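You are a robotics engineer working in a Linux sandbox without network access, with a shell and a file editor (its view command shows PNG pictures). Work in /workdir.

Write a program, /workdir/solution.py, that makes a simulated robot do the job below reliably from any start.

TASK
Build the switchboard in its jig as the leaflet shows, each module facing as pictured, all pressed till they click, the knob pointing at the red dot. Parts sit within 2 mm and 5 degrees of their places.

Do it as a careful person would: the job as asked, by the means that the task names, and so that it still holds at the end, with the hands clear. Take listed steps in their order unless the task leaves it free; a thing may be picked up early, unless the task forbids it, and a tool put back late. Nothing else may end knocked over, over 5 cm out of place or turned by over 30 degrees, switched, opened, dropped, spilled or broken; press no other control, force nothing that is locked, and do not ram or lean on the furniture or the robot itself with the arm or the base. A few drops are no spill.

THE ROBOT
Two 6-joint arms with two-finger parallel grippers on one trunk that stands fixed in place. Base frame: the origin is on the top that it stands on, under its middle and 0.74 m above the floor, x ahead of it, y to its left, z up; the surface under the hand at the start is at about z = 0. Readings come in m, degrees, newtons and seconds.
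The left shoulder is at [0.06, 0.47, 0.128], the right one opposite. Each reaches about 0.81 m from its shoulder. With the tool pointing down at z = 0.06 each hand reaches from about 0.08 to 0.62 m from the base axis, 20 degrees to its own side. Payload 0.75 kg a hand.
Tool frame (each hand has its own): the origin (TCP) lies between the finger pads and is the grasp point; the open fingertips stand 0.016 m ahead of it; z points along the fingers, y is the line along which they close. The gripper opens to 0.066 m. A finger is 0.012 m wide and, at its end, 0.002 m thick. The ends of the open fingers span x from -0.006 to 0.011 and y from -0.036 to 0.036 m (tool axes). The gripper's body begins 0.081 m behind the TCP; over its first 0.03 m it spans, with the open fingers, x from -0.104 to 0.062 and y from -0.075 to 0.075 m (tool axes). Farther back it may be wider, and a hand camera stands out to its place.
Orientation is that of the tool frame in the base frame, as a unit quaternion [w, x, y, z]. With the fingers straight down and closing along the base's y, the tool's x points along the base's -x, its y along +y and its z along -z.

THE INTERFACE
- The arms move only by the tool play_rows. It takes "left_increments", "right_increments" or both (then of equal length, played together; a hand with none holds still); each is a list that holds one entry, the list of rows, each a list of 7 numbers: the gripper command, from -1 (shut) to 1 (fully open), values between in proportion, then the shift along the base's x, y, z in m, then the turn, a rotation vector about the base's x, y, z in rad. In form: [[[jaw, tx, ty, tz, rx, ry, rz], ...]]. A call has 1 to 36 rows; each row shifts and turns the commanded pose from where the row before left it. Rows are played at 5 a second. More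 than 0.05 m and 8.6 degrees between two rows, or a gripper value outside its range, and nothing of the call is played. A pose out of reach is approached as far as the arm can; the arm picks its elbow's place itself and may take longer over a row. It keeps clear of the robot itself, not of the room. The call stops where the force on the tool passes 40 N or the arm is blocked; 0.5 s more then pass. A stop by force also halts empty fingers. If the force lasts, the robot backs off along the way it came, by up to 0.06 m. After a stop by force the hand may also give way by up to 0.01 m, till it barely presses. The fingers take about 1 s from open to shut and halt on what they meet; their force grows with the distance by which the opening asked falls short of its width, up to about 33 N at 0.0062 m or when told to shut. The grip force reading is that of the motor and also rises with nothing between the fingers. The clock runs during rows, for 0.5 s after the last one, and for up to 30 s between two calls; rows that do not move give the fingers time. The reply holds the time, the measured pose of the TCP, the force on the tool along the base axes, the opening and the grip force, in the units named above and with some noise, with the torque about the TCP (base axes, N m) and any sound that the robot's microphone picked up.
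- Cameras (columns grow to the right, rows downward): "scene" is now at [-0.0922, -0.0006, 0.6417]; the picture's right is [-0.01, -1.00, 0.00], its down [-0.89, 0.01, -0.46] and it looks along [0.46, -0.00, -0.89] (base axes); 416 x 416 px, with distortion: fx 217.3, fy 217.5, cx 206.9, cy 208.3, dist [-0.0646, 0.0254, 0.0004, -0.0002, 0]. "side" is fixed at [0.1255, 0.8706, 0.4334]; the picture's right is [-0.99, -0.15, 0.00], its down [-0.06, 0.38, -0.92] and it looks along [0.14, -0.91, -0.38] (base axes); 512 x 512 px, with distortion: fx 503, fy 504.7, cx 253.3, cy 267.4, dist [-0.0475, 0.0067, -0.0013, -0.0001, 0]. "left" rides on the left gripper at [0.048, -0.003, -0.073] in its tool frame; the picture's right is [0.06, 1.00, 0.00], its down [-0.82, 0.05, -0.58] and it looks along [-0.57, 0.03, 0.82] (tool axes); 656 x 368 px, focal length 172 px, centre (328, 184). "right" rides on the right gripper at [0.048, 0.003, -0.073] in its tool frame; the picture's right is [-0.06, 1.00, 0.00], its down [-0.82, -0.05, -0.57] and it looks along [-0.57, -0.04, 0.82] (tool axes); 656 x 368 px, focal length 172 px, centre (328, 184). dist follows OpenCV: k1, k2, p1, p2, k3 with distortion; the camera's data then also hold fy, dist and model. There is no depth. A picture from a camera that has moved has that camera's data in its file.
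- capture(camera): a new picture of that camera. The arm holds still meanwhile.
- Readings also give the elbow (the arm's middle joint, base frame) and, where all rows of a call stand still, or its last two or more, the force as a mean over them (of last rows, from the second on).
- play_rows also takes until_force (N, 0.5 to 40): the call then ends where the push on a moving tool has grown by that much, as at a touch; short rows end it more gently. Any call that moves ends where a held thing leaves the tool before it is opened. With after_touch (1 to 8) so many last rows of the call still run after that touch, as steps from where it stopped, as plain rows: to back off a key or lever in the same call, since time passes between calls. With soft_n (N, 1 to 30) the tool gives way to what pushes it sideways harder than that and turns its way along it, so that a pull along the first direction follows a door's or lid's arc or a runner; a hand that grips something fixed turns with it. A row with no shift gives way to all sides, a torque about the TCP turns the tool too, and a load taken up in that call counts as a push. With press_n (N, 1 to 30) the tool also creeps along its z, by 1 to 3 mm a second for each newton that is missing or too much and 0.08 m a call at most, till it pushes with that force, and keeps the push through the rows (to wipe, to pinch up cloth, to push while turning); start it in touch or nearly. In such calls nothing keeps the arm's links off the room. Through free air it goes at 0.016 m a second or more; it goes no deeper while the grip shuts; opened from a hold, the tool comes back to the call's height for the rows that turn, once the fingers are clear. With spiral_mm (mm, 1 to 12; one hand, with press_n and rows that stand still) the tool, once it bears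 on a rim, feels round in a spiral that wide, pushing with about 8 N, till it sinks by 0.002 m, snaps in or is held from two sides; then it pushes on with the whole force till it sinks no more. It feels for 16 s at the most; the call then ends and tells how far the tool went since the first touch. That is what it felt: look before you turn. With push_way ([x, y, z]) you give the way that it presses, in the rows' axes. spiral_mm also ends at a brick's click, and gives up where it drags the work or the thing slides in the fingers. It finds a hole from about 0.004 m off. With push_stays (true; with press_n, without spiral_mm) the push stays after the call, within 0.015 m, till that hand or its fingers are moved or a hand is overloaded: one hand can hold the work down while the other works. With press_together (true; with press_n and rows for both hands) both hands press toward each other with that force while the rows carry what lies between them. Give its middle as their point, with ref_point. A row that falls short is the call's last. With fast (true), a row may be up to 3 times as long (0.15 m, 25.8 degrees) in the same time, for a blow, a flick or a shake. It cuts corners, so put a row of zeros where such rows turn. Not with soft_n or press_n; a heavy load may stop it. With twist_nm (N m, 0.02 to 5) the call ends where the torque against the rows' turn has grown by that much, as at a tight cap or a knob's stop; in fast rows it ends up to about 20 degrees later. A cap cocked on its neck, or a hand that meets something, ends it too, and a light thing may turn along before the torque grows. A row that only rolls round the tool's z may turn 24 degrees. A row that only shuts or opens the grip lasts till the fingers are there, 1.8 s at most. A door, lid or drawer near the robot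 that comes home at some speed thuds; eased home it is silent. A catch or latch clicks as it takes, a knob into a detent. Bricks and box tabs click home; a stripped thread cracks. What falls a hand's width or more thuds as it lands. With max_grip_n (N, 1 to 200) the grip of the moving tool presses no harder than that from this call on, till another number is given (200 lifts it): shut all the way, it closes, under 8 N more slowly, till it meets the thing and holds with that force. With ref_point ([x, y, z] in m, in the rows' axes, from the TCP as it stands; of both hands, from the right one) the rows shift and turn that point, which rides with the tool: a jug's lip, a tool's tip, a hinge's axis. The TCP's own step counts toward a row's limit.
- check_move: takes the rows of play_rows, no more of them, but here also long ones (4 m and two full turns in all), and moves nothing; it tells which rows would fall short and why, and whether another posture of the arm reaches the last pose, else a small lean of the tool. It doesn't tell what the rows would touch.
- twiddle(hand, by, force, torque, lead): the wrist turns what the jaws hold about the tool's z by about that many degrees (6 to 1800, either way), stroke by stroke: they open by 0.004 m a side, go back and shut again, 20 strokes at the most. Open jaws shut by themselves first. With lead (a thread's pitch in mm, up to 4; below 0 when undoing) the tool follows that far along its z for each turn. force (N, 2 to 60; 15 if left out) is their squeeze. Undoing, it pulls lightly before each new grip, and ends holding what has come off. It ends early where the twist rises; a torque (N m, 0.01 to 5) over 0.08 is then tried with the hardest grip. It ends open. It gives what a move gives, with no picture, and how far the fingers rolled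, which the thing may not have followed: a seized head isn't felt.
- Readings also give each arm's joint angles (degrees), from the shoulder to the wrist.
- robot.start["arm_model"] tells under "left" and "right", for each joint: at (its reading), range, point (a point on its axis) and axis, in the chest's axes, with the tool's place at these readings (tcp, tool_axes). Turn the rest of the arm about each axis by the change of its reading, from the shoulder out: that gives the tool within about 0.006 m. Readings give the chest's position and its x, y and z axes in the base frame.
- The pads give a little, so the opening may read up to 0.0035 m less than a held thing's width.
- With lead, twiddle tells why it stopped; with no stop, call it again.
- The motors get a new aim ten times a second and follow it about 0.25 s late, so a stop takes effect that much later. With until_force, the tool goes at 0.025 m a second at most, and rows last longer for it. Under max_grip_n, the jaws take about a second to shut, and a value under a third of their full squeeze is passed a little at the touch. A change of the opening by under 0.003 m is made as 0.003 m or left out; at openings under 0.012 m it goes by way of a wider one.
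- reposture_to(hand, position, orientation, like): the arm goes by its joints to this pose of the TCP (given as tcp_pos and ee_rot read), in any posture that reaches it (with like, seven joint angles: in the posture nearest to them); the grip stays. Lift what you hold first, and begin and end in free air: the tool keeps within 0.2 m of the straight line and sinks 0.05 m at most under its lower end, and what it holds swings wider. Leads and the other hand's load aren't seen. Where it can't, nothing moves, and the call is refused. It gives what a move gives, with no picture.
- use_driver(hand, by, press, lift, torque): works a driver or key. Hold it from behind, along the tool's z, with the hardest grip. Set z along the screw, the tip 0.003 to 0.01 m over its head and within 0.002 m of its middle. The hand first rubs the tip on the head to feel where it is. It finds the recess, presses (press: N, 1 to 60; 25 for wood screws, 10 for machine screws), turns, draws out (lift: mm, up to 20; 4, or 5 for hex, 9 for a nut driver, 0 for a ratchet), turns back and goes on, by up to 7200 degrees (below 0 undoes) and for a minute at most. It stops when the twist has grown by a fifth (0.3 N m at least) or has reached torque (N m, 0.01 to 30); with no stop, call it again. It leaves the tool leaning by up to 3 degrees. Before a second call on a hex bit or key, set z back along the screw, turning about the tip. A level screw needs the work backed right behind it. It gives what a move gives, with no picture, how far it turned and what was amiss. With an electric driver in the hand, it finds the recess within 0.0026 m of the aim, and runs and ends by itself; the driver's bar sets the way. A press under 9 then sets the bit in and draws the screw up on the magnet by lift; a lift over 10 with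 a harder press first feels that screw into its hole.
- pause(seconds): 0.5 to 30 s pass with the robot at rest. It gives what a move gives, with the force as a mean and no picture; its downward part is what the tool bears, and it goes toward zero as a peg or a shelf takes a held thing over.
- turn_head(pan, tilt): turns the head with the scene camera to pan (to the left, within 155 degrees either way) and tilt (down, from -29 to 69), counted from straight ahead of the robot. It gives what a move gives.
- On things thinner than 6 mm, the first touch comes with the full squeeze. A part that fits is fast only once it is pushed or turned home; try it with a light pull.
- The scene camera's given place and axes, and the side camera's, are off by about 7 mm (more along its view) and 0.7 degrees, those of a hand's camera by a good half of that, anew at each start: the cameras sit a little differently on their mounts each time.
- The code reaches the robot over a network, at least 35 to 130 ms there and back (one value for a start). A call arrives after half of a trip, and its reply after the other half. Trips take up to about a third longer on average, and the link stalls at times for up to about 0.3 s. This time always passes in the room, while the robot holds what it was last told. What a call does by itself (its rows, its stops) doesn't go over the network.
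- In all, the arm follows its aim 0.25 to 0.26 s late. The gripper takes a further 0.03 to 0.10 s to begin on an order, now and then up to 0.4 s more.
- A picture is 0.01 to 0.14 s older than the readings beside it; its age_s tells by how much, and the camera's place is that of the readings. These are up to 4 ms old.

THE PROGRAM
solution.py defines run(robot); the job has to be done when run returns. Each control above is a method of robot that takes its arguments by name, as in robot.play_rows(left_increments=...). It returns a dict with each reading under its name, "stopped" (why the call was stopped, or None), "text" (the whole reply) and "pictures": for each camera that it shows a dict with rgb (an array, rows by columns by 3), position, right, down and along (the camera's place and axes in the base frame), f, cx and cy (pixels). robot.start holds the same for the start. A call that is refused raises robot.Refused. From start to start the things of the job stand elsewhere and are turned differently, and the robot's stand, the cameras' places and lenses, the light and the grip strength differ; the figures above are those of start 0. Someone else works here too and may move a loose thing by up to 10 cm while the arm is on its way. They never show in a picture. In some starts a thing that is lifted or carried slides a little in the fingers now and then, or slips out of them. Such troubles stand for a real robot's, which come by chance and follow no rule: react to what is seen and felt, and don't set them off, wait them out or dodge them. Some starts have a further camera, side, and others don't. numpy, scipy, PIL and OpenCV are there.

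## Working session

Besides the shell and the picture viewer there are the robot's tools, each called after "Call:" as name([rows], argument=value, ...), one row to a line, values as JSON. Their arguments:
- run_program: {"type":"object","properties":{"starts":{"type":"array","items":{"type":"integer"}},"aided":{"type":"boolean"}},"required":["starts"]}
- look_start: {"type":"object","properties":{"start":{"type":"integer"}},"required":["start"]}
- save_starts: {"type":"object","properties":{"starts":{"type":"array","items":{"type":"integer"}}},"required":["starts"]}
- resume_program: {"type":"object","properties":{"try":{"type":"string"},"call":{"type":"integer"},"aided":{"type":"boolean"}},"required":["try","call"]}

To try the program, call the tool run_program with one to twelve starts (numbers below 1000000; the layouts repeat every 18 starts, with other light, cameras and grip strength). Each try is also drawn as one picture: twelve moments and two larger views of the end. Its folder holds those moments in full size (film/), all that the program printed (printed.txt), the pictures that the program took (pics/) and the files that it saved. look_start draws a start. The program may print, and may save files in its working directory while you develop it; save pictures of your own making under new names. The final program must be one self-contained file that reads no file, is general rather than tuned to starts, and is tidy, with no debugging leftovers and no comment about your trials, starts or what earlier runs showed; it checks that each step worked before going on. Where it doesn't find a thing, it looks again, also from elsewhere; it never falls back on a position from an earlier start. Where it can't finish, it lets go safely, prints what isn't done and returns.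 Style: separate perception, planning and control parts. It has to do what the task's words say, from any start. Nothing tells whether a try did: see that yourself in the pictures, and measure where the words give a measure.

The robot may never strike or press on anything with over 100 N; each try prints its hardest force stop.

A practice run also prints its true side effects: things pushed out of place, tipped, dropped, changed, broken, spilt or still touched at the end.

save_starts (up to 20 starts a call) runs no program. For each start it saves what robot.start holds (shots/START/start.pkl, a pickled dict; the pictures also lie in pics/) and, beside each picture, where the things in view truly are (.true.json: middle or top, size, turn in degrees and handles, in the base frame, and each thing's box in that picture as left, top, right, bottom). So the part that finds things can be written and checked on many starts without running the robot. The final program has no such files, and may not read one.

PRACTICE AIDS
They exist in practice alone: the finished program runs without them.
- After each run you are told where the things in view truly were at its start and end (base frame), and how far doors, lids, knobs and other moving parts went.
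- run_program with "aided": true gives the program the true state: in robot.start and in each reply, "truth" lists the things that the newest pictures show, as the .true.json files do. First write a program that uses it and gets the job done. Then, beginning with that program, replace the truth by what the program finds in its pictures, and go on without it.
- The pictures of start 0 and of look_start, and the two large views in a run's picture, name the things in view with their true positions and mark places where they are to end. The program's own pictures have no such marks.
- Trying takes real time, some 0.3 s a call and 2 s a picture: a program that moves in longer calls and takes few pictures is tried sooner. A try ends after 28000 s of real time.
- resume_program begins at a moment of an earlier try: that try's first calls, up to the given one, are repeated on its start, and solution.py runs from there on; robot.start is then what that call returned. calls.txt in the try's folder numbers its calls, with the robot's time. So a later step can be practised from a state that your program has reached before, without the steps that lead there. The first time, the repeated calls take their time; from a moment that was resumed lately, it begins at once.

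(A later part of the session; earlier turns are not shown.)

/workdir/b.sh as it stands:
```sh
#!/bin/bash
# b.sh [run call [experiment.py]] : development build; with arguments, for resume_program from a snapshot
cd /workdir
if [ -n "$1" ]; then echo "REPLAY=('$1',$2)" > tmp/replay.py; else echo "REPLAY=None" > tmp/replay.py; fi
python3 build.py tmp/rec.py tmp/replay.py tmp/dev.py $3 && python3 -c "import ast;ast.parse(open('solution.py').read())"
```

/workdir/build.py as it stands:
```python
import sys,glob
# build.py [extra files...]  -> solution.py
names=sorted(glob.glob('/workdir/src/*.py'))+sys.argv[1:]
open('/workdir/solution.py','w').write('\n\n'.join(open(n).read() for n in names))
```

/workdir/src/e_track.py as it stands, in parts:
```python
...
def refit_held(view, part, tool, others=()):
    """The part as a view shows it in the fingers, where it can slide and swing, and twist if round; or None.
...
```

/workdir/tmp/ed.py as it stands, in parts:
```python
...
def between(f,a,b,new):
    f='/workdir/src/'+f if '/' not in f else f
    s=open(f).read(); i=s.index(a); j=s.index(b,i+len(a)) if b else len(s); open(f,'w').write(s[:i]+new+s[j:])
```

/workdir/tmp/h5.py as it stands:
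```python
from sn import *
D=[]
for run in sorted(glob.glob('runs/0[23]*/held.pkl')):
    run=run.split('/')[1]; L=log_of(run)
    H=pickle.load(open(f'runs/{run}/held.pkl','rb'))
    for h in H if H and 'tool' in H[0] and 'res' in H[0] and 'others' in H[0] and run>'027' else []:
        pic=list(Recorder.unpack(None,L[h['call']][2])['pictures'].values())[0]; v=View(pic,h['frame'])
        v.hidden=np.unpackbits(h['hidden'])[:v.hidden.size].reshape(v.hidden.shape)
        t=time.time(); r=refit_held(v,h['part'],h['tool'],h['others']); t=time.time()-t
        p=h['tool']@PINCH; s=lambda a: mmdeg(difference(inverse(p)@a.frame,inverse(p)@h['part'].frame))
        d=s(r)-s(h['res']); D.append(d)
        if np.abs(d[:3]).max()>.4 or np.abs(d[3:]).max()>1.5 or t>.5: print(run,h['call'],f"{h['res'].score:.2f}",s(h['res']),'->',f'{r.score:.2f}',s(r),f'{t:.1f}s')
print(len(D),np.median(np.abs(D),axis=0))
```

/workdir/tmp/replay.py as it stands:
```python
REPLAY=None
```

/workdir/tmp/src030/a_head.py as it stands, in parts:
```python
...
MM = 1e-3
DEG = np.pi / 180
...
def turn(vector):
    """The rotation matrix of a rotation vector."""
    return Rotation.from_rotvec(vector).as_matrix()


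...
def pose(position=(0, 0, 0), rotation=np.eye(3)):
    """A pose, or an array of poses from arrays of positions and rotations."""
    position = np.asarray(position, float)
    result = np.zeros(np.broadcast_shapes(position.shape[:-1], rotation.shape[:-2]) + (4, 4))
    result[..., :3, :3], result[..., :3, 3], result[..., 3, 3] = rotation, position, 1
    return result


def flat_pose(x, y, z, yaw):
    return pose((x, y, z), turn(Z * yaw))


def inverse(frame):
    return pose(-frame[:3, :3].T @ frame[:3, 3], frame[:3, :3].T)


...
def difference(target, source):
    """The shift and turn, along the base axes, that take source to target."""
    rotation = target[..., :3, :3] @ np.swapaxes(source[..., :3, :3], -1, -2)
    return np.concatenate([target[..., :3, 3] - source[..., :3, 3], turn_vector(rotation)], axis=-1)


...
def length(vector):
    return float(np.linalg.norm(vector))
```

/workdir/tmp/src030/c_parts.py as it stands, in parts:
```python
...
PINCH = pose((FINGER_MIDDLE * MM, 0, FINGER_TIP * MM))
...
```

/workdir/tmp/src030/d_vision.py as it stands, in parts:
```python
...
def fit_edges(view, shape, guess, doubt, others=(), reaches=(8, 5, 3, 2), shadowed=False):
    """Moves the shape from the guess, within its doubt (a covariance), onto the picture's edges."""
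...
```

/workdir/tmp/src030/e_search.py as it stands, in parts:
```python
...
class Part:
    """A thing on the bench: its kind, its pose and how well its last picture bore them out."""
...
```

```bash
cd /workdir && cat src/d_vision.py src/e_search.py
```

```text
# ======================================================================================
# Perception: cameras and the fitting of shapes to the edges in a picture
# ======================================================================================

class View:
    """A picture with the pose (x right, y down, z along) and the lens of its camera."""

    def __init__(self, picture, frame=None):
        self.rgb = np.asarray(picture["rgb"], np.float32)
        axes = np.array([picture["right"], picture["down"], picture["along"]], float).T
        stated = pose(picture["position"], Rotation.from_matrix(axes).as_matrix())
        self.frame = stated if frame is None else frame
        self.focal = np.array([picture["f"], picture.get("fy", picture["f"])], float)
        self.middle = np.array([picture["cx"], picture["cy"]], float) - 0.5
        self.distortion = np.array(picture.get("dist", np.zeros(5)), float)
        self.hidden = np.zeros(self.rgb.shape[:2], np.uint8)
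        self.eye = self.frame[:3, 3]

    @cached_property
    def tints(self):
        """Red and blue against green, and brightness, as logarithms relative to the green table."""
        image = np.log(cv2.GaussianBlur(self.rgb, (0, 0), 0.6) + 8)
        hue, brightness = image[..., [0, 2]] - image[..., [1]], image.mean(axis=2)
        table_hue = TABLE_HUE
        for tolerance in (0.22, 0.15):
            table = (np.linalg.norm(hue - table_hue, axis=2) < tolerance) & (self.hidden == 0) & (brightness > 3.3)
            table_hue = np.median(hue[table], axis=0) if table.any() else table_hue
        usual = np.median(brightness[table] if table.any() else brightness)
        total, weight = (cv2.GaussianBlur(np.float32(table * layer), (0, 0), 15) for layer in (brightness, 1))
        return np.float32(np.dstack([hue - table_hue, brightness - (total + 0.02 * usual) / (weight + 0.02)]))

    def project(self, points):
        local = (np.asarray(points) - self.eye) @ self.frame[:3, :3]
        flat = local[..., :2] / np.maximum(local[..., 2:], 1e-4)
        if self.distortion.any():
            k1, k2, p1, p2, k3 = self.distortion
            x, y = flat[..., 0], flat[..., 1]
            r2 = np.minimum(x * x + y * y, 4.0)
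            gain = 1 + r2 * (k1 + r2 * (k2 + r2 * k3))
            flat = np.stack([x * gain + 2 * p1 * x * y + p2 * (r2 + 2 * x * x),
                             y * gain + 2 * p2 * x * y + p1 * (r2 + 2 * y * y)], axis=-1)
        return flat * self.focal + self.middle

    def rays(self, pixels):
        flat = (np.asarray(pixels, float).reshape(-1, 2) - self.middle) / self.focal
        if self.distortion.any():
            flat = cv2.undistortPoints(flat[:, None], np.eye(3), self.distortion)[:, 0]
        return unit(np.c_[flat, np.ones(len(flat))]) @ self.frame[:3, :3].T

    def sample(self, pixels, image=None):
        """Colours at an array of pixel positions whose last axis is (column, row)."""
        image = self.rgb if image is None else image
        where = pixels.reshape(len(pixels), -1, 2).astype(np.float32)
        values = cv2.remap(image, where, None, cv2.INTER_LINEAR, borderMode=cv2.BORDER_REPLICATE)
        return values.reshape(pixels.shape[:-1] + image.shape[2:])

    def tints_at(self, points):
        """The tints seen at an array of points, and which of the points are in sight."""
        pixels = self.project(points)
        return self.sample(pixels, self.tints), self.shows(pixels)

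    def shows(self, pixels, margin=2):
        """Which pixel positions lie in the picture and are not hidden by the fingers."""
        rows, columns = self.hidden.shape
        u, v = np.round(pixels[..., 0]), np.round(pixels[..., 1])
        inside = (u >= margin) & (u < columns - margin) & (v >= margin) & (v < rows - margin)
        u, v = np.clip(u, 0, columns - 1).astype(int), np.clip(v, 0, rows - 1).astype(int)
        return inside & (self.hidden[v, u] == 0)


def shade(normal_z):
    """How bright a face looks under light from above, by the upward part of its normal."""
    return 0.58 + 0.42 * np.clip(normal_z, -0.3, 1)


def trace(eye, rays, things):
    """Distance, paint and upward part of the normal of what the rays meet; a miss is the table."""
    distance = np.full(len(rays), np.inf)
    paint, upward = np.full(len(rays), TABLE), np.ones(len(rays))
    for shape, frame in things:
        reach, face = shape.cast(carry(inverse(frame), eye), rays @ frame[:3, :3])
        nearer = reach < distance
        distance[nearer] = reach[nearer]
        paint[nearer] = shape.face_paint[face[nearer]]
        upward[nearer] = shape.normals[face[nearer]] @ frame[2, :3]
    return distance, paint, upward


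class Outline:
    """The edge samples of a shape that a view should show as clean steps in colour.

    Where shade may turn a step round, and all over a shape in the hand's shadow, any step will do.
    """

    def __init__(self, view, shape, frame, others=(), shadowed=False):
        points, facing = shape.edge_points(carry(inverse(frame), view.eye))
        pixels = view.project(carry(frame, points))
        index = np.flatnonzero(facing & view.shows(pixels))
        self.index, self.points, self.tangents = index, points[index], shape.tangents[index]
        if len(index) == 0:
            return
        pixels, across = self.in_picture(view, frame)
        offsets = np.array([-1.8, -0.7, 0.0, 0.7, 1.8])
        probes = pixels[:, None] + offsets[:, None] * across[:, None]
        distance, paint, upward = trace(view.eye, view.rays(probes), [(shape, frame), *others])
        colour = (PAINT_COLOURS[paint] * shade(upward)[:, None]).reshape(len(index), len(offsets), 3)
        behind = distance.reshape(len(index), -1) - np.linalg.norm(carry(frame, self.points) - view.eye, axis=1)[:, None]
        in_sight = behind[:, 2] > -1.0 * MM - 2 * shape.fillets[index, 0]
        paint = paint.reshape(len(index), -1)
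        if shadowed:
            paint[behind > 8 * MM], colour[behind > 8 * MM] = TABLE, PAINT_COLOURS[TABLE]
        self.contrast = colour[:, -1] - colour[:, 0]
        dimmed = colour * np.where(upward > 0.6, 1, 0.4).reshape(len(index), -1, 1)
        either_way = shadowed | (np.sum(unit(self.contrast) * unit(dimmed[:, -1] - dimmed[:, 0]), axis=1) < 0.3)
        step = np.linalg.norm(self.contrast, axis=1)
        mixed = (np.linalg.norm(colour[:, 0] - colour[:, 1], axis=1)
                 + np.linalg.norm(colour[:, 3] - colour[:, 4], axis=1))
        keep = in_sight & (step > 20) & (mixed < 0.6 * step)
        keep &= view.shows(probes).all(axis=1)
        self.certainty = (np.minimum(step / 80, 1) * np.where(paint[:, 0] == paint[:, -1], 0.3, 1))[keep]
        self.index, self.points = self.index[keep], self.points[keep]
        self.tangents, self.contrast, self.either_way = self.tangents[keep], self.contrast[keep], either_way[keep]

    def __len__(self):
        return len(self.points)

    def in_picture(self, view, frame):
        """The samples' pixel positions and the directions across their edges."""
        pixels = view.project(carry(frame, self.points))
        along = unit(view.project(carry(frame, self.points + 0.2 * MM * self.tangents)) - pixels)
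        return pixels, np.c_[-along[:, 1], along[:, 0]]

    def search(self, view, frame, reach):
        """How far across each sample the picture's matching edge lies, and how clear it is."""
        pixels, across = self.in_picture(view, frame)
        steps = np.arange(-reach - 1.5, reach + 1.51, 0.5)
        along = np.c_[across[:, 1], -across[:, 0]]
        line = pixels[:, None] + steps[:, None] * across[:, None]
        colours = sum(view.sample(line + side * along[:, None]) for side in (-1, 0, 1)) / 3
        change = colours[:, 4:] + colours[:, 3:-1] - colours[:, 1:-3] - colours[:, :-4]
        steps = steps[2:-2]
        alike = np.maximum(np.sum(unit(change) * unit(self.contrast)[:, None], axis=2), self.either_way[:, None])
        response = np.linalg.norm(change, axis=2) * alike ** 2 * view.shows(line[:, 2:-2], margin=0)
        expected = np.minimum(np.linalg.norm(self.contrast, axis=1), np.where(self.either_way, 60, np.inf))
        is_peak = (response[:, 1:-1] >= response[:, :-2]) & (response[:, 1:-1] > response[:, 2:])
        clarity = response[:, 1:-1] / (response[:, 1:-1] + 0.3 * expected[:, None] + 4)
        merit = is_peak * clarity * np.exp(-0.5 * (steps[1:-1] / reach) ** 2)
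        best, rows = merit.argmax(axis=1), np.arange(len(pixels))
        before, at, after = (response[rows, best + k] for k in range(3))
        fraction = 0.5 * (before - after) / np.minimum(before - 2 * at + after, -1e-6)
        offset = steps[best + 1] + 0.5 * np.clip(fraction, -0.5, 0.5)
        return offset, np.where(merit[rows, best] > 0, clarity[rows, best], 0.0)

    def slopes(self, view, frame):
        """How each sample moves across its edge, in pixels, with a shift and turn of the shape."""
        pixels, across = self.in_picture(view, frame)
        world = carry(frame, self.points)
        by_shift = np.stack([np.sum((view.project(world + 1e-5 * axis) - pixels) * across, axis=1)
                             for axis in np.eye(3)], axis=1) / 1e-5
        return np.c_[by_shift, np.cross(world - frame[:3, 3], by_shift)]


class Fit:
    """A fitted pose, its information matrix and the share of the outline that agrees with it."""

    def __init__(self, frame, information=np.zeros((6, 6)), agreement=0.0, count=0):
        self.frame, self.information, self.agreement, self.count = frame, information, agreement, count
        self.evidence = count * (agreement - 0.4)


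def fit_edges(view, shape, guess, doubt, others=(), reaches=(8, 5, 3, 2), shadowed=False):
    """Moves the shape from the guess, within its doubt (a covariance), onto the picture's edges."""
    frame, prior = guess, np.linalg.inv(doubt)
    fit = Fit(guess)
    for reach in reaches:
        outline = Outline(view, shape, frame, others, shadowed)
        if len(outline) < 8:
            return Fit(guess)
        for _ in range(2):
            offset, clarity = outline.search(view, frame, reach)
            slopes = outline.slopes(view, frame)
            back, step = difference(guess, frame), np.zeros(6)
            worth = clarity ** 2 / 0.4 ** 2 * min(1.0, 60 / len(outline))
            for scale in np.geomspace(reach, max(0.5, reach / 4), 5):
                weight = worth / (1 + ((offset - slopes @ step) / scale) ** 2) ** 2
                information = slopes.T @ (weight[:, None] * slopes)
                step = np.linalg.solve(information + prior, slopes.T @ (weight * offset) + prior @ back)
            frame = moved(frame, step)
        agrees = (np.abs(offset - slopes @ step) < 0.9) & (clarity > 0.35)
        fit = Fit(frame, information, float(np.average(agrees, weights=outline.certainty)), outline.certainty.sum())
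    return fit


def spread(shift, tilt, yaw=None, height=None):
    """The covariance of a pose from its standard deviations."""
    yaw, height = tilt if yaw is None else yaw, shift if height is None else height
    return np.diag(np.square([shift, shift, height, tilt, tilt, yaw]))


def hide_fingers(view, tool, opening):
    """Marks the pixels behind the fingers of the hand that carries the camera."""
    for prism in finger_prisms(opening) + knuckle_prisms(opening):
        corners = np.clip(view.project(carry(tool, prism.corners)), -5000, 5000)
        cv2.fillConvexPoly(view.hidden, cv2.convexHull(np.round(corners).astype(np.int32)), 1)
    view.hidden = cv2.dilate(view.hidden, np.ones((5, 5), np.uint8))


def find_mount(picture, stated_mount, opening):
    """Where a hand camera truly sits in its tool frame, judged by the outline of the fingers."""
    view = View(picture, stated_mount)
    fingers = Shape(finger_prisms(opening), 1.5)
    fingers.keep_edges(fingers.points[:, 2] > np.where(fingers.points[:, 0] < 0, -22, -12) * MM)
    fits = [fit_edges(view, fingers, pose((x * MM, y * MM, 0)), spread(6 * MM, 0.15 * DEG), reaches=(10, 7, 4, 2))
            for x in (0, -4, 4) for y in (0, -4, 4)]
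    best = max(fits, key=lambda fit: fit.agreement)
    return inverse(best.frame) @ stated_mount, best.agreement
# ======================================================================================
# Perception: searching a picture for things by their paints
# ======================================================================================

class Part:
    """A thing on the bench: its kind, its pose and how well its last picture bore them out."""

    def __init__(self, kind, frame, score=0.0):
        self.kind, self.frame, self.score = kind, frame, score

    @property
    def shape(self):
        return SHAPES[self.kind]

    @property
    def middle(self):
        return carry(self.frame, self.shape.centre)

    @property
    def solid(self):
        return self.shape, self.frame

    @property
    def hull(self):
        return self.shape.hull.placed(self.frame)


def expected_tints(paint, lit):
    return np.where(np.asarray(lit)[..., None], LIT_TINTS[paint], SHADED_TINTS[paint])


def likeness(tints, paint, lit):
    """From 0 to 1, how well tints suit a paint; paint and lit may be arrays like the tints."""
    return 1 / (1 + (np.sum(((tints - expected_tints(paint, lit)) / TINT_SPREADS[paint]) ** 2, axis=-1) / 5) ** 2)


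def greenness(tints):
    """From 0 to 1, how surely tints are those of the table, whose sheen varies."""
    return np.clip((0.24 - tints[..., 0]) / 0.1, 0, 1) * np.clip((0.25 - tints[..., 1]) / 0.1, 0, 1)


def lattice(low, high, cell, height):
    """Points on a level plane, rows along x and columns along y."""
    xs, ys = (np.arange(a, b, cell) for a, b in zip(low, high))
    return np.stack(np.broadcast_arrays(xs[:, None], ys, height), axis=-1)


def sweep(view, kind, frames, reach, cell):
    """Slides a kind from each of these poses by up to reach in x and y; the best fits come first."""
    shape = SHAPES[kind]
    corners = np.array([carry(frame, shape.corners) for frame in frames]).reshape(-1, 3)
    height = np.percentile(corners[:, 2], 70)
    cast = view.eye + (corners - view.eye) * (height - view.eye[2]) / np.minimum(corners[:, 2:] - view.eye[2], -0.02)
    steps, rim = int(reach / cell) + 1, 3
    pad = (steps + rim) * cell
    points = lattice(cast.min(0)[:2] - pad, cast.max(0)[:2] + pad, cell, height)
    tints, seen = view.tints_at(points)
    inner = points[steps:-steps, steps:-steps]
    rays = unit(inner.reshape(-1, 3) - view.eye)
    layers, found = {}, []
    not_table = np.float32(seen * (1 - greenness(tints)))
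    for frame in frames:
        _, paint, upward = (a.reshape(inner.shape[:2]) for a in trace(view.eye, rays, [(shape, frame)]))
        covered = np.uint8(paint != TABLE)
        around = cv2.dilate(covered, np.ones((2 * rim + 1,) * 2)) - cv2.dilate(covered, np.ones((3, 3)))
        score = -0.5 * cv2.matchTemplate(not_table, np.float32(around), cv2.TM_CCORR)
        code = (2 * paint + (upward > 0.6)) * covered
        for key in np.unique(code[code > 0]):
            if key not in layers:
                layers[key] = np.float32(seen * (2 * likeness(tints, key // 2, key % 2 == 1) - 0.8))
            score += cv2.matchTemplate(layers[key], np.float32(code == key), cv2.TM_CCORR)
        best = np.unravel_index(score.argmax(), score.shape)
        found.append(Part(kind, shifted(frame, np.r_[np.subtract(best, steps) * cell, 0]), score[best] * cell ** 2))
    return sorted(found, key=lambda part: -part.score)


def paint_score(view, part, others=()):
    """The pixels that bear a part out less those against it, and how many it should cover."""
    corners = view.project(carry(part.frame, part.shape.corners))
    low, high = np.clip([corners.min(0), corners.max(0) + 1], 0, view.hidden.shape[::-1]).astype(int)
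    stride = 1 + int(np.prod(high - low) > 20000)
    pixels = np.stack(np.meshgrid(*(np.arange(a, b, stride) for a, b in zip(low, high))), axis=-1).reshape(-1, 2)
    pixels = pixels[view.shows(pixels)]
    if len(pixels) == 0:
        return 0.0, 0
    rays = view.rays(pixels)
    distance, paint, upward = trace(view.eye, rays, [part.solid])
    own = distance < trace(view.eye, rays, others)[0]
    if not own.any():
        return 0.0, 0
    tints, paint, lit = view.tints[pixels[own, 1], pixels[own, 0]], paint[own], upward[own] > 0.6
    cast = np.median(tints - expected_tints(paint, lit), axis=0)
    tints = tints - np.clip(cast, -0.5 * MOST_COLOUR_CAST, MOST_COLOUR_CAST)
    match = np.maximum(likeness(tints, paint, lit), 0.9 * likeness(tints, paint, ~lit))
    if (paint == WHITE).any():
        redness = np.clip((tints[:, 0] - np.median(tints[paint == WHITE, 0]) - 0.08) / 0.15, 0, 1)
        match = np.where(paint == RED, 1.7 * redness - 0.2, np.where(paint == WHITE, match - redness ** 2, match))
    return float(np.sum(2 * match - 1)) * stride ** 2, int(own.sum()) * stride ** 2


def shows_face(view, part):
    return part.frame[:3, 2] @ unit(view.eye - part.middle) > 0.4


def shows_whole(view, part):
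    return view.shows(view.project(part.hull.corners), margin=6).all()


def read_marks(view, part, others=(), loyalty=0.0):
    """Of the part's lookalikes, the one whose marks the view shows; loyalty is the part's own lead in pixels."""
    options = [Part(kind, part.frame @ flat_pose(0, 0, 0, angle)) for kind, angle in lookalikes(part.kind)]
    for option in options:
        same = option.kind == part.kind and np.allclose(option.frame, part.frame)
        option.score = paint_score(view, option, others)[0] + loyalty * same
    return max(options, key=lambda option: option.score)


def judged(view, kind, fit, others):
    """The part of a fit, scored by its edges and its paints."""
    votes, area = paint_score(view, Part(kind, fit.frame), others)
    return Part(kind, fit.frame, fit.agreement + 0.4 * votes / max(area, 1))


def rough_guesses(view, kinds, rests, place, reach):
    """The poses near a place in which parts of these kinds best match the paints in a view."""
    guesses = []
    for kind, rest in product(kinds, rests):
        big = SHAPES[kind].radius > 0.05
        level = rest in ("upright", "face down")
        yaws = np.arange(0, 181 if level and kind != "knob" else 360, 4 if big else 15) * DEG
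        cell = (4 if big else 1.2 if kind == "knob" else 2.5) * MM
        guesses += sweep(view, kind, resting(kind, rest, place, yaws), reach, cell)[:1 if len(kinds) > 1 else 3]
    return sorted(guesses, key=lambda part: -part.score)[:6]


def recognise(view, kinds, place, reach, others=()):
    """The part of one of these kinds that is best seen resting within reach of a place, or None."""
    best = Part(None, None, 1.02)
    usual = ("upright", "left side") if kinds[0] in MODULE_KINDS else ("upright",)
    fallen = ("near end", "face down") if kinds[0] in MODULE_KINDS else ("face down",) * (kinds[0] == "knob")
    for rests in (usual, fallen):
        for guess in rough_guesses(view, kinds, rests, place, reach):
            part = guess
            for reaches in ((6, 4, 3), (4, 3, 2)):
                part = read_marks(view, part, others)
                fit = fit_edges(view, part.shape, part.frame, spread(4 * MM, 1 * DEG, 10 * DEG, 2 * MM), others, reaches)
                part.frame = fit.frame
            if fit.count > 12 and abs(part.middle[2] - guess.middle[2]) < 9 * MM:
                best = max(best, judged(view, part.kind, fit, others), key=lambda each: each.score)
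        if best.score > 1.2:
            break
    return best if best.kind else None


def find_large(view, kind, middle, reach):
    """The jig, grid or plate in a view from afar, standing on the table, or None."""
    rough = sweep(view, kind, resting(kind, "upright", middle, np.arange(0, 180, 4) * DEG), reach, 5 * MM)[0]
    yaws = yaw_of(rough.frame) + np.arange(-6, 7, 1.5) * DEG
    near = sweep(view, kind, resting(kind, "upright", rough.frame[:3, 3], yaws), 0.03, 2.5 * MM)[0]
    fit = fit_edges(view, near.shape, near.frame, spread(5 * MM, 0.3 * DEG, 3 * DEG, 0.5 * MM), reaches=(3, 2, 2))
    near.frame = flat_pose(*fit.frame[:2, 3], 0, yaw_of(fit.frame))
    return near if fit.agreement > 0.6 and near.score > 0 else None


def find_leaflet(view, jig):
    """The pose of the foot of the leaflet, y pointing away from the jig, which it faces; or None."""
    along = np.linspace(-0.2, 0.2, 15)
    sheet = np.r_[[(x, 0, 0.012) for x in along], [(x, 0, z) for x in (-0.203, 0.203) for z in (0.03, 0.06, 0.1)]]
    table = [(x, -0.012, 0) for x in along] + [(x, y, 0) for x in (-0.224, 0.224) for y in (0, 0.01, 0.02)]
    points = np.r_[carry(LEAFLET_LEAN, sheet), table]
    shifts = lattice((-0.3, 0.08), (0.3, 0.5), 8 * MM, 0).reshape(-1, 1, 3)
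    best, foot = 0.4, None
    for side in (0, np.pi):
        front = jig @ flat_pose(0, 0, 0, side)
        for yaw in np.arange(-18, 19, 3) * DEG:
            tints, seen = view.tints_at(carry(front, points @ turn(Z * yaw).T + shifts))
            green = greenness(tints)
            paper = (1 - green) * np.clip(0.6 + tints[..., 2], 0, 1)
            score = (np.mean((seen * paper)[:, :len(sheet)], axis=1) * np.mean((seen * green)[:, len(sheet):], axis=1))
            if score.max() > best:
                best, foot = score.max(), front @ flat_pose(*shifts[score.argmax(), 0], yaw)
    if foot is None:
        return None
    shape = Shape([box(span(LEAFLET_SIZE[0]), (0, 1), (0, LEAFLET_SIZE[1]), "white", frame=LEAFLET_LEAN)], 5.0)
    shape.keep_edges(shape.points[:, 2] < 0.1)
    fit = fit_edges(view, shape, foot, spread(15 * MM, 0.1 * DEG, 3 * DEG, 0.2 * MM), reaches=(6, 4, 3, 2))
    return fit.frame if fit.agreement > 0.5 else foot


class TopView:
    """A view laid out on the table, less what known prisms cover: where it is bare, what stands on it."""

    CELL = 3 * MM

    def __init__(self, view, known, low=(-0.25, -0.75), high=(0.75, 0.75)):
        self.points = lattice(low, high, self.CELL, 0.012)
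        tints, seen = view.tints_at(self.points)
        self.open = seen.copy()
        for prism in known:
            self.open[self.open] = ~prism.hides(view.eye, self.points[self.open], 6 * MM)
        self.bare = np.float32(seen * greenness(tints))
        patches = cv2.morphologyEx(np.uint8(cv2.blur(self.bare, (5, 5)) > 0.7), cv2.MORPH_OPEN, np.ones((9, 9)))
        self.table = np.zeros_like(patches)
        if patches.any():
            cv2.fillConvexPoly(self.table, cv2.convexHull(cv2.findNonZero(patches)), 1)
        ground = cv2.medianBlur(np.uint8(np.clip(128 + 100 * tints * self.open[..., None], 0, 255)), 35)
        contrast = tints - (ground - 128.0) / 100
        self.light = np.clip(contrast[..., 2] - 0.2, 0, 0.6) * (1 - self.bare) / 0.6
        self.dark = np.clip(contrast[..., 0] / 0.2, 0, 1) * np.clip(0.3 - contrast[..., 2] / 0.4, 0, 1)

    def _mean(self, layer, inner, outer):
        """The mean of a layer over the open ground in a ring round each cell."""
        count = int(outer / self.CELL)
        distance = np.hypot(*np.mgrid[-count:count + 1, -count:count + 1]) * self.CELL
        ring = np.float32((distance >= inner) & (distance <= outer))
        total, weight = (cv2.filter2D(np.float32(self.open * values), -1, ring) for values in (layer, 1))
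        return total / np.maximum(weight, (0.3 if inner else 0.7) * ring.sum())

    def _peaks(self, score, least):
        score = cv2.GaussianBlur(score * self.table, (0, 0), 1.5)
        peaks = np.argwhere((score == cv2.dilate(score, np.ones((19, 19)))) & (score > least))
        return [(float(score[i, j]), self.points[i, j] * (1, 1, 0)) for i, j in peaks]

    def table_places(self, spacing):
        """Evenly spaced places that lie well within the table."""
        inside = cv2.erode(self.table, np.ones((41, 41)), borderValue=0) > 0
        step = round(spacing / self.CELL)
        return self.points[::step, ::step][inside[::step, ::step]] * (1, 1, 0)

    def light_specks(self):
        """Scores and places of what may be modules."""
        return self._peaks(self._mean(self.light, 0, 0.018) * self._mean(self.bare, 0.04, 0.052) ** 2, 0.04)

    def dark_specks(self):
        """Scores and places of what may be the knob."""
        alone = (1 - np.minimum(8 * self._mean(self.light, 0, 0.03), 0.8)) * cv2.erode(self.table, np.ones((13, 13)))
        return self._peaks(self._mean(self.dark, 0, 0.012) * self._mean(self.bare, 0.021, 0.03) ** 2 * alone, 0.04)
```

```bash
cd /workdir && cat src/i_job.py
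```

```text
# ======================================================================================
# Control: taking the hands about the bench
# ======================================================================================

class Driver:
    """Moves one arm at a time along clear routes, the other one parked."""

    def __init__(self, bench):
        self.bench = bench

    def travel(self, arm, goal, opening=None):
        for other in self.bench.arms:
            if other is not arm:
                self.park(other)
        self._drive(arm, goal, arm.jaw if opening is None else opening)

    def park(self, arm):
        if not arm.parked:
            self._drive(arm, pose(arm.chain.shoulder * (1, 1, 0) + (0.25, 0, 0.26), DOWN), arm.jaw)
            arm.parked = True

    def back_off(self, arm, way, distance):
        arm.go(shifted(arm.tool, way * distance), stride=12 * MM)

    def _drive(self, arm, goal, opening):
        load = part_balls(arm.part.shape, inverse(arm.grasp.tool)) if arm.part else None
        path = self.bench.room(arm, arm.part).route(goal, max(opening, arm.opening), load)
        if path is None:
            raise Mishap("no clear way")
        arm.jaw, arm.parked = opening, False
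        arm.follow_joints(path, rest=1)


# ======================================================================================
# Control: looking for things
# ======================================================================================

HEAD_POSES = ((0, 62), (-25, 55), (25, 55), (0, 48), (0, 69))
TIME_ALLOWED = 3000.0


class Scout:
    """Takes pictures and keeps the bench's knowledge up to date with them."""

    def __init__(self, robot, bench, driver):
        self.robot, self.bench, self.driver = robot, bench, driver
        self.examined = []

    def check_time(self):
        if max(arm.clock for arm in self.bench.arms) > TIME_ALLOWED:
            raise Unfinished("the job has taken too long")

    def find_jig(self):
        for head in HEAD_POSES:
            view = self._scene(*head)
            jig = find_large(view, "jig", (0.28, 0, 0), 0.35)
            leaflet = find_leaflet(view, jig.frame) if jig else None
            if leaflet is not None:
                self.bench.set_jig(jig, leaflet)
                self.bench.places = self._take_in(view).table_places(0.03)
                return
        raise Unfinished("the jig and its leaflet were not found")

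    def calibrate(self, arm):
        """Learns how the arm and its camera differ from their readings, by views of the jig."""
        jig, best_mount = self.bench.jig, 0.0
        for tool in calibration_poses(self.bench.room(arm), jig.frame):
            self.driver.travel(arm, tool, FULL_OPENING)
            picture = arm.capture()
            if not arm.model.sightings and best_mount < 0.9:
                mount, agreement = find_mount(picture, arm.stated_mount, arm.opening)
                if agreement > best_mount:
                    arm.mount, best_mount = mount, agreement
                if best_mount < 0.7:
                    continue
            view = arm.view(picture)
            fit = find_jig_closely(view, jig.frame, rough=len(arm.model.sightings) < 2)
            if fit.agreement > 0.7:
                doubt = np.linalg.inv(fit.information + np.linalg.inv(spread(0.05, 20 * DEG))) + spread(0.6 * MM, 0.25 * DEG)
                arm.model.learn(arm.joints, inverse(arm.tool) @ fit.frame, jig.frame, doubt)

    def take_stock(self):
        """Looks closely at the specks, as long as they may be parts that are missing."""
        while self._inspect_next(self.bench.missing(), 0.2):
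            pass

    def find(self, kind):
        """The known loose parts of a kind, nearest first, or else one that further looks turn up."""
        searches, self.examined = self._searches(), []
        while not (parts := [part for part in self.bench.loose if part.kind == kind]):
            if not self._inspect_next({kind}, 0.1) and not next(searches, False):
                raise Unfinished(f"the {kind} was not found")
        return sorted(parts, key=lambda part: length(part.middle - self.bench.jig.middle))

    def track(self, arm, part, reach):
        """Looks at a part before the hand. Tells whether it is much as it was thought to be."""
        doubt = spread(4 * MM + reach / 2, 1.5 * DEG, 6 * DEG, 5 * MM)
        seen = refit(arm.look(), Part(part.kind, settled(part.frame)), doubt, reach, self.bench.solids(part))
        if seen is None:
            self.bench.forget(part)
            raise Mishap(f"the {part.kind} is not where it was")
        change = difference(seen.frame, part.frame)
        leeway = 0.35 if self.bench.on_board(part) else 1.0
        as_thought = seen.kind == part.kind and max(length(change[:3]) / (15 * MM), length(change[3:]) / (12 * DEG)) < leeway
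        part.kind, part.frame = seen.kind, seen.frame
        return as_thought

    def check_hold(self, arm, view, others):
        """Measures how the part sits in the fingers."""
        part = arm.part
        part.frame = arm.tool @ inverse(arm.grasp.tool)
        seen = refit_held(view, part, arm.tool, others) if arm.has_hold else None
        if seen is None:
            arm.grasp = Grasp(arm.grasp.tool, arm.grasp.width, arm.grasp.opening, rough=True)
            raise Mishap(f"the {part.kind} is not in the fingers as it should be")
        part.frame = seen.frame
        arm.grasp = grasp_as_held(part.kind, inverse(part.frame) @ arm.tool)

    def sight(self, arm, board, insist=True):
        """Looks at the board and at any held part. Gives the board's pose as this picture has it."""
        view = arm.look()
        if arm.part:
            self.check_hold(arm, view, [(self.bench.board_shape, board)])
        return self._fit_board(view, board, arm.part, insist)

    def sight_laid(self, arm, part, board):
        """Measures how a part lies on the board."""
        view = arm.look()
        board = self._fit_board(view, board, None)
        as_seen = board @ inverse(self.bench.jig.frame)
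        seen = refit(view, Part(part.kind, as_seen @ part.frame), spread(1 * MM, 1.5 * DEG, height=4 * MM), 7 * MM,
                     [(self.bench.board_shape, board)])
        if seen is None:
            self.bench.forget(part)
            raise Mishap(f"the {part.kind} is not seen on the board")
        part.kind, part.frame = seen.kind, inverse(as_seen) @ seen.frame

    def _fit_board(self, view, board, held, insist=True):
        """The board's pose in a view. If it is not seen clearly, that is a mishap or else the old pose stands."""
        as_seen = board @ inverse(self.bench.jig.frame)
        others = [part.solid if part is held else (part.shape, as_seen @ part.frame)
                  for part in self.bench.loose if part is held or self.bench.on_board(part)]
        shape, doubt = self.bench.board_shape, spread(4 * MM, 1 * DEG)
        fit = fit_edges(view, shape, board, doubt, others, (9, 6, 4, 2))
        if fit.agreement > 0.5 or fit_edges(view, shape, fit.frame, doubt, others, (2,), shadowed=True).agreement > 0.75:
            return fit.frame
        if insist:
            raise Mishap("the board is not seen clearly")
        return board

    def _scene(self, pan, tilt):
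        for arm in self.bench.arms:
            self.driver.park(arm)
        self.robot.turn_head(pan=pan, tilt=tilt)
        return View(self.robot.capture(camera="scene")["pictures"]["scene"])

    def _take_in(self, view):
        """Notes the large parts and the specks in a view of the whole table."""
        for kind in sorted(self.bench.missing() & {"grid", "plate"}):
            part = find_large(view, kind, (0.25, 0, 0), 0.55)
            self.bench.loose += [part] if part else []
        top = TopView(view, self.bench.cover())
        self.bench.specks, self.examined = [speck for speck in self.bench.specks if speck.score > 1], []
        self._note_specks(top)
        return top

    def _note_specks(self, top):
        """Adds the specks that are neither known parts, nor examined, nor noted more clearly already."""
        settled_places = self.examined + [part.middle for part in self.bench.loose if part.shape.radius < 0.05]
        for kinds, specks in ((MODULE_KINDS, top.light_specks()), (("knob",), top.dark_specks())):
            for score, place in specks:
                twins = [speck for speck in self.bench.specks if speck.kinds == kinds and length(speck.middle - place) < 0.035]
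                if all(length((other - place)[:2]) > 0.028 for other in settled_places) and all(
                        twin.score < score for twin in twins):
                    self.bench.specks = [speck for speck in self.bench.specks if speck not in twins]
                    self.bench.specks.append(Speck(place, kinds, min(score, 1.0)))

    def _searches(self):
        """Ever wider ways of turning up specks."""
        for head in HEAD_POSES[:3]:
            self._take_in(self._scene(*head))
            yield True
        for part in [part for part in self.bench.loose if part.kind in MODULE_KINDS]:
            self.bench.forget(part)
        yield True
        spots = []
        for place in sorted(self.bench.places, key=lambda place: length(place - self.bench.jig.middle)):
            spots += [place] if all(length(place - spot) > 0.14 for spot in spots) else []
        for spot in spots:
            self.bench.specks.append(Speck(spot, tuple(self.bench.missing()), 0.15))
            yield True

    def _inspect_next(self, kinds, least_score):
        """Looks at the likeliest speck that may be of these kinds. Tells whether there was one."""
        specks = [speck for speck in self.bench.specks if kinds & set(speck.kinds) and speck.score > least_score]
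        if not specks:
            return False
        self.check_time()
        active = [arm.tool[:3, 3] for arm in self.bench.arms if not arm.parked] or [self.bench.jig.middle]
        speck = max(specks, key=lambda speck: min(speck.score, 0.4) + (speck.score > 1) - 0.3 * length(speck.middle - active[0]))
        look = look_pose([self.bench.room(arm) for arm in self.bench.arms], speck.middle)
        try:
            if look is not None:
                with suppress(Shortfall):
                    self.driver.travel(*look, FULL_OPENING)
        finally:
            self.bench.specks.remove(speck)
            self.examined.append(speck.middle)
        if look is not None:
            self._examine(look[0].look(), speck)
        return True

    def _examine(self, view, speck):
        """Recognises what lies at and round a speck in a hand camera's view."""
        for kind in sorted(self.bench.missing() & set(speck.kinds) & {"grid", "plate"}):
            part = recognise(view, [kind], speck.middle, 0.13, self.bench.solids())
            self.bench.loose += [part] if part else []
        low, high = speck.middle[:2] - 0.2, speck.middle[:2] + 0.2
        top = TopView(view, self.bench.cover(), low, high)
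        for kinds, found in ((MODULE_KINDS, top.light_specks()), (("knob",), top.dark_specks())):
            for _, place in sorted(found, key=lambda each: -each[0]):
                taken = any(part.hull.distance(place + 0.01 * Z) < 5 * MM for part in self.bench.loose)
                if length(place - speck.middle) < 0.06 and not taken and self.bench.missing() & set(kinds):
                    part = recognise(view, kinds, place, 0.02, self.bench.solids())
                    if part and (shows_whole(view, part) or length((part.middle - speck.middle)[:2]) < 0.02):
                        self.bench.add_loose(part, shows_face(view, part))
                    elif part:
                        self.bench.specks.append(Speck(part.middle, kinds, 2.0))
        self._note_specks(TopView(view, self.bench.cover(), low, high))


# ======================================================================================
# Control: handling the parts
# ======================================================================================

HARDEST_PUSH, HARDEST_READING = 30.0, 29.0


class Fitter:
    """Picks parts up, puts them down, and seats them."""

    def __init__(self, bench, driver, scout):
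        self.bench, self.driver, self.scout = bench, driver, scout

    def pick(self, arm, part, grasp):
        """Takes the part, unless it turns out to lie otherwise than the grasp was planned for."""
        self.driver.travel(arm, part.frame @ grasp.tool @ pose(-STANDOFF * Z), grasp.opening)
        if not self.scout.track(arm, part, 21 * MM):
            return
        arm.go(part.frame @ grasp.tool @ pose(-22 * MM * Z), stride=12 * MM, rest=1)
        if not self.scout.track(arm, part, 7 * MM):
            self.driver.back_off(arm, -arm.tool[:3, 2], STANDOFF / 2)
            return
        arm.go(part.frame @ grasp.tool, stride=4 * MM, rest=1)
        arm.set_jaw(0)
        if abs(arm.opening - grasp.width) > 5 * MM and not (grasp.rough and arm.opening > grasp.width):
            arm.set_jaw(grasp.opening)
            raise Mishap(f"the fingers missed the {part.kind}")
        arm.part, arm.grasp = part, grasp.as_taken(inverse(part.frame) @ arm.tool)
        arm.go(self.bench.room(arm).raised(arm.tool, LIFT), stride=10 * MM, rest=1)
        if not grasp.rough:
            self.scout.check_hold(arm, arm.look(), self.bench.solids(part))

    def put_down(self, arm, frame):
        """Lowers the held part at a resting pose until the table bears it, and lets go."""
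        part = arm.part
        self.driver.travel(arm, self.bench.room(arm).raised(frame @ arm.grasp.tool, LIFT))
        if not arm.has_hold:
            raise Mishap(f"the {part.kind} has left the fingers")
        arm.go(shifted(frame @ arm.grasp.tool, 10 * MM * Z), stride=7 * MM)
        start = arm.tool
        for drop in np.arange(3, 28, 3) * MM:
            arm.follow([shifted(start, (1.5 * MM - drop) * Z), shifted(start, -drop * Z)], free=False)
            if arm.tool[2, 3] - (start[2, 3] - drop) > 2.2 * MM:
                break
        part.frame = settled(arm.tool @ inverse(arm.grasp.tool))
        if arm.grasp.rough:
            self.bench.forget(part)
        arm.follow([arm.tool], free=False)
        self._let_go(arm, arm.grasp.opening)
        self.driver.back_off(arm, -arm.tool[:3, 2], STANDOFF)

    def seat(self, arm, seat):
        """Leads the held part into its seat and pushes it home, as far as the fingers can go with it."""
        part, board = arm.part, self.bench.jig.frame
        in_board = inverse(board) @ seat
        self.driver.travel(arm, self.bench.room(arm).raised(seat @ arm.grasp.tool, CARRYING_HEIGHT - seat[2, 3]))
        board = self._enter(arm, in_board, board)
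        if part.kind != "plate":
            self._push(arm, board @ in_board @ arm.grasp.tool, 3 if part.kind == "grid" else HARDEST_PUSH)
        part.frame = seat
        if part.kind == "plate":  # The inner finger has little room until it is clear above the modules.
            self._let_go(arm, arm.opening + 4 * MM)
            self.driver.back_off(arm, Z, 3 * MM)
        self._let_go(arm, arm.opening + 10 * MM)
        self.driver.back_off(arm, Z, LIFT)
        if part.kind == "grid" or self.bench.clicks_owed() > 0:
            self.scout.sight_laid(arm, part, board)

    def secure(self, part, seat):
        """Makes sure that a part that lies in its seat is home, and that all parts before it still are."""
        earlier = self.bench.fitted[1:] if any(arm.pops for arm in self.bench.arms) else []
        earlier.sort(key=lambda other: length(other.middle - part.middle), reverse=part.kind == "plate")
        for others, owed in ((earlier, 1), ([part, part] + earlier, 0)):
            for other in others:
                if self.bench.clicks_owed() > owed:
                    arm = self._press(other.kind, seat if other is part else other.frame)
        if self.bench.clicks_owed() > 0:
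            self.scout.sight_laid(arm, part, self.bench.jig.frame)
            raise Mishap(f"the {part.kind} does not click home")
        self.bench.add_fitted(part, seat)

    def _enter(self, arm, in_board, board):
        """Tries until the held part is well into its seat. Gives the board's pose as last seen."""
        part, entry = arm.part, ENTRIES[arm.part.kind]
        board = self._sight_held(arm, board)
        _, way = entry.best_way(self.bench.room(arm, part, at_board=True), board @ in_board, arm.grasp)
        for offset in entry.aim_offsets:
            aimed = in_board @ shifted(way, offset)
            for _ in range(3):
                arm.go(board @ aimed[0] @ arm.grasp.tool, stride=8 * MM)
                arm.go(board @ aimed[1] @ arm.grasp.tool, stride=4 * MM, rest=1)
                board = self._sight_held(arm, board)
                if length(difference(board @ aimed[1], part.frame)[:3]) < 4 * MM:
                    break
            tools = board @ aimed @ arm.grasp.tool
            if part.kind == "knob":
                for tool in tools[2:]:
                    arm.nudge(tool)
            else:
                for tool in tools[2:Entry.FREE_KEYS]:
                    arm.go(tool, stride=2.5 * MM)
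                arm.follow(tools[Entry.FREE_KEYS:], rest=1, free=False)
            board = self._sight_held(arm, board, insist=False)
            if entry.has_entered(inverse(board @ in_board) @ part.frame):
                return board
            arm.go(shifted(arm.tool, (way[1] - way[-1])[2, 3] * Z), stride=4 * MM)
        raise Mishap(f"the {part.kind} does not enter its seat")

    def _sight_held(self, arm, board, insist=True):
        """Looks at the held part and the board, and makes sure that the hold will still do."""
        kind, before = arm.part.kind, arm.grasp.tool
        board = self.scout.sight(arm, board, insist)
        if not arm.grasp.seat_turns or length(difference(arm.grasp.tool, before)[3:]) > 30 * DEG:
            raise Mishap(f"the {kind} is not held fit for seating")
        return board

    @staticmethod
    def _push(arm, home, hardest, rolling=0.0):
        """Takes the tool down to its home pose and bears down ever harder, until a click or a force limit.

        At each step it rolls by so much for each N m on it, which makes both fingertips bear alike.
        """
        clicks, unloaded = arm.clicks, arm.torque
        try:
            if arm.tool[2, 3] > home[2, 3] + 3 * MM:
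                arm.go(shifted(home, 1 * MM * Z), stride=2.5 * MM, free=False)
            for force in np.arange(3, hardest + 1, 3):
                if arm.clicks > clicks or arm.force[2] > HARDEST_READING:
                    break
                roll = rolling * (arm.torque - unloaded) @ home[:3, 0]
                home = home @ PINCH @ pose(rotation=spin(0, roll)) @ inverse(PINCH)
                arm.bear(home, [force - 1.5, force])
        except Mishap:
            if arm.tool[2, 3] > home[2, 3] + 4 * MM:
                raise

    def _press(self, kind, seat):
        """Presses the part in a seat with the fingertips. Gives the arm that did it."""
        press = press_pose([self.bench.room(arm, at_board=True) for arm in self.bench.arms], kind, seat)
        if press is None:
            raise Mishap(f"the {kind} cannot be reached")
        arm, home, opening = press
        self.driver.travel(arm, self.bench.room(arm).raised(home, LIFT), opening)
        arm.go(shifted(home, 24 * MM * Z), stride=8 * MM, rest=2)
        home = self.scout.sight(arm, self.bench.jig.frame) @ inverse(self.bench.jig.frame) @ home
        arm.go(shifted(home, 10 * MM * Z), stride=5 * MM)
        self._push(arm, home, HARDEST_PUSH, 1.5 * DEG * opening / FULL_OPENING)
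        self.driver.back_off(arm, Z, LIFT)
        return arm

    @staticmethod
    def _let_go(arm, opening):
        arm.part, arm.grasp = None, None
        arm.set_jaw(opening)


# ======================================================================================
# The job
# ======================================================================================

MOST_MOVES, MOST_MISHAPS = 12, 8


class Job:
    def __init__(self, robot):
        self.bench = Bench([Arm(robot, side) for side in ("left", "right")])
        self.driver = Driver(self.bench)
        self.scout = Scout(robot, self.bench, self.driver)
        self.fitter = Fitter(self.bench, self.driver, self.scout)

    def build(self):
        self._persist(self.scout.find_jig)
        for arm in self.bench.arms:
            self._persist(self.scout.calibrate, arm)
        self._persist(self.scout.take_stock)
        for kind, x, z in STEPS:
            self._persist(self._fit, kind, self.bench.jig.frame @ pose((x * MM, 0, z * MM)))

    def stand_back(self):
        """Puts down what is still held and takes both hands clear."""
        for arm in self.bench.arms:
            with suppress(Unfinished):
                self._persist(lambda: arm.part and self._set_aside(arm), tries=3)
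            with suppress(Unfinished):
                self._persist(self.driver.park, arm, tries=3)

    def _persist(self, action, *arguments, tries=MOST_MISHAPS):
        """Carries an action out, beginning it again after each mishap."""
        for _ in range(tries):
            try:
                return action(*arguments)
            except Mishap as mishap:
                print("Mishap:", mishap)
                with suppress(Mishap):
                    self._recover()
        raise Unfinished("too many mishaps")

    def _fit(self, kind, seat):
        """Makes moves until one more part is fitted."""
        count = len(self.bench.fitted)
        for _ in range(MOST_MOVES):
            self.scout.check_time()
            self._move(kind, seat)
            if len(self.bench.fitted) > count:
                return
        raise Mishap(f"the {kind} is not getting to its seat")

    def _move(self, kind, seat):
        """Takes a held part to its seat or to a place on the way, or secures one in its seat, or picks one up."""
        for arm in self.bench.arms:
            if arm.part:
                wanted = arm.part.kind == kind and not arm.grasp.rough
                target = MovePlanner(self.bench, arm.part, seat).destination(arm, arm.grasp) if wanted else None
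                if target is None:
                    return self._set_aside(arm)
                if np.allclose(target[:3, 3], seat[:3, 3]):
                    return self.fitter.seat(arm, target)
                return self.fitter.put_down(arm, target)
        for part, turn_angle in product(self.bench.loose, SEAT_TURNS.get(kind, (0,))):
            if part.kind == kind and lies_in(part, seat @ flat_pose(0, 0, 0, turn_angle)):
                return self.fitter.secure(part, seat @ flat_pose(0, 0, 0, turn_angle))
        parts = self.scout.find(kind)
        for part in parts:
            if choice := MovePlanner(self.bench, part, seat).first_grasp():
                return self.fitter.pick(choice[0], part, choice[1])
        for part in parts:
            self.bench.forget(part)
        self.scout.take_stock()
        raise Mishap(f"the {kind} cannot be taken as it lies")

    def _set_aside(self, arm):
        target = MovePlanner(self.bench, arm.part, self.bench.jig.frame).resting_pose(arm, arm.grasp)
        if target is None:
            raise Unfinished(f"there is no place for the {arm.part.kind}")
        self.fitter.put_down(arm, target)

    def _recover(self):
        """Notes a part that has left the fingers, and gets the working hand up and clear."""
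        for arm in self.bench.arms:
            if arm.part and not arm.has_hold:
                arm.part.frame = arm.tool @ inverse(arm.grasp.tool)
                self.bench.forget(arm.part)
                arm.part, arm.grasp = None, None
            if not arm.parked and arm.tool[2, 3] < 0.11:
                arm.go(self.bench.room(arm).raised(arm.tool, min(0.12 - arm.tool[2, 3], 0.07)), stride=10 * MM)


def run(robot):
    job = Job(robot)
    try:
        job.build()
    except (Unfinished, robot.Refused) as reason:
        print("Not done:", ", ".join(step[0] for step in STEPS[len(job.bench.fitted):]), f"({reason})")
    job.stand_back()
```

```bash
cd /workdir/tmp && python3 - <<'E'
from ed import *
between('e_track.py','def refit_held(','def find_jig_closely','''def refit_held(view, part, tool, others=()):
    """The part as a view shows it in the fingers, where it can slide and swing, and twist if round; or None.

    Its distance is hard to see there, so that is kept unless the part has plainly slipped.
    """
    pinch = tool @ PINCH
    rotation, lever = pinch[:3, :3], np.cross(part.frame[:3, 3] - pinch[:3, 3], np.eye(3))
    effect = np.block([[rotation, lever @ rotation], [np.zeros((3, 3)), rotation]])
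    snug, loose = (effect @ np.diag(np.square(np.r_[shifts * MM, turns * DEG])) @ effect.T
                   for shifts, turns in np.array([[(0.8, 0.5, 0.1), (0.7, 1.2, 0.7)], [(3, 1.5, 3), (2, 4.5, 2)]]))
    best = fit_edges(view, part.shape, part.frame, snug, others, (3, 2, 2), shadowed=True)
    if part.kind == "knob":
        axis = np.r_[0, 0, 0, part.frame[:3, 2]]
        twisting = np.outer(axis, axis) * (5 * DEG) ** 2
        loose = loose + twisting
        for twist in (0, -15, 15, -30, 30) if best.agreement < 0.9 else ():
            guess = part.frame @ flat_pose(0, 0, 0, twist * DEG)
            fit = fit_edges(view, part.shape, guess, snug + twisting, others, (3, 2, 2), shadowed=True)
            if fit.agreement > best.agreement + 0.06 and length(difference(fit.frame, part.frame)[3:]) > 5 * DEG:
                best = fit
    if best.agreement < 0.75 or length(difference(best.frame, part.frame)[:3]) > 1.5 * MM:
        in_pinch, handicap = inverse(pinch) @ part.frame, 1.15
        slips = product((0, -2.5, 2.5, -6, 6), (0, -4, 4, 8, 12), (0, -8, 8, -18, 18))
        for x, z, swing in sorted(slips, key=length):
            guess = pinch @ pose((x * MM, 0, z * MM), turn(Y * swing * DEG)) @ in_pinch
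            fit = fit_edges(view, part.shape, guess, loose, others, (5, 3, 2), shadowed=True)
            if fit.evidence > max(best.evidence, 0) * handicap:
                best, handicap = fit, 1.04
            if best.agreement > 0.85:
                break
    return Part(part.kind, best.frame, best.agreement) if best.agreement > 0.52 else None


''')
E
cd /workdir && ./b.sh && cd tmp && cat sn.py && cd .. && PYTHONPATH=tmp timeout 550 python3 tmp/h5.py; diff <(sed -n '/^def refit_held/,/^def find_jig/p' tmp/src030/e_track.py) <(sed -n '/^def refit_held/,/^def find_jig/p' src/e_track.py)
```

```text
# from sn import *: the current sources with dev helpers; load_snap(run, call)
import sys,glob,os
os.chdir('/workdir'); DBG='/dev/null'
for _f in sorted(glob.glob('/workdir/src/*.py'))+['/workdir/tmp/rec.py','/workdir/tmp/dev.py']: exec(compile(open(_f).read(),_f,'exec'),globals())
np.set_printoptions(suppress=True,linewidth=200,precision=3)
VERB=[0]
def dbg(*a):
    if VERB[0]: print(*a)
def _shot(*a): pass
def log_of(run): return [e for e in pickle.load(open(f'/workdir/runs/{run}/log.pkl','rb')) if e[0]!='note']
def snaps_of(run): return list(pickle.load(open(f'/workdir/runs/{run}/snap.pkl','rb')))
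fr=_fr
2c2
<     """The part as a view shows it in the fingers, between which it can only slide and swing; or None.
---
>     """The part as a view shows it in the fingers, where it can slide and swing, and twist if round; or None.
11a12,20
>     if part.kind == "knob":
>         axis = np.r_[0, 0, 0, part.frame[:3, 2]]
>         twisting = np.outer(axis, axis) * (5 * DEG) ** 2
>         loose = loose + twisting
>         for twist in (0, -15, 15, -30, 30) if best.agreement < 0.9 else ():
>             guess = part.frame @ flat_pose(0, 0, 0, twist * DEG)
>             fit = fit_edges(view, part.shape, guess, snug + twisting, others, (3, 2, 2), shadowed=True)
>             if fit.agreement > best.agreement + 0.06 and length(difference(fit.frame, part.frame)[3:]) > 5 * DEG:
>                 best = fit
14c23,24
<         for x, z, swing in sorted(product((0, -2.5, 2.5, -6, 6), (0, -4, 4, 8, 12), (0, -8, 8, -18, 18)), key=length):
---
>         slips = product((0, -2.5, 2.5, -6, 6), (0, -4, 4, 8, 12), (0, -8, 8, -18, 18))
>         for x, z, swing in sorted(slips, key=length):Traceback (most recent call last):
  File "/workdir/tmp/h5.py", line 1, in <module>
    from sn import *
  File "/workdir/tmp/sn.py", line 4, in <module>
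    for _f in sorted(glob.glob('/workdir/src/*.py'))+['/workdir/tmp/rec.py','/workdir/tmp/dev.py']: exec(compile(open(_f).read(),_f,'exec'),globals())
                                                                                                    ~~~~^^^^^^^^^^^^^^^^^^^^^^^^^^^^^^^^^^^^^^^^^^^^^^
  File "/workdir/src/a_head.py", line 7, in <module>
    import cv2
ModuleNotFoundError: No module named 'cv2'
```

```bash
cd /workdir/tmp && timeout 550 python3 h5.py
```

```text
027_start36 510 0.73 [  0.4   0.1  -3.4   1.7 -17.9  -1. ] -> 0.95 [ -0.1   0.1  -0.   -0.3  -1.9 -18.8] 0.1s
030_start105 385 0.69 [ -4.1  -0.5  10.1   0.9 -18.    2. ] -> 0.91 [ -0.   -0.1   0.    0.2  -1.  -21.1] 0.1s
125 [0. 0. 0. 0. 0. 0.]
```

```bash
cd /workdir && ./b.sh && rm -rf tmp/src031 && cp -r src tmp/src031
```

```text
(no output)
```

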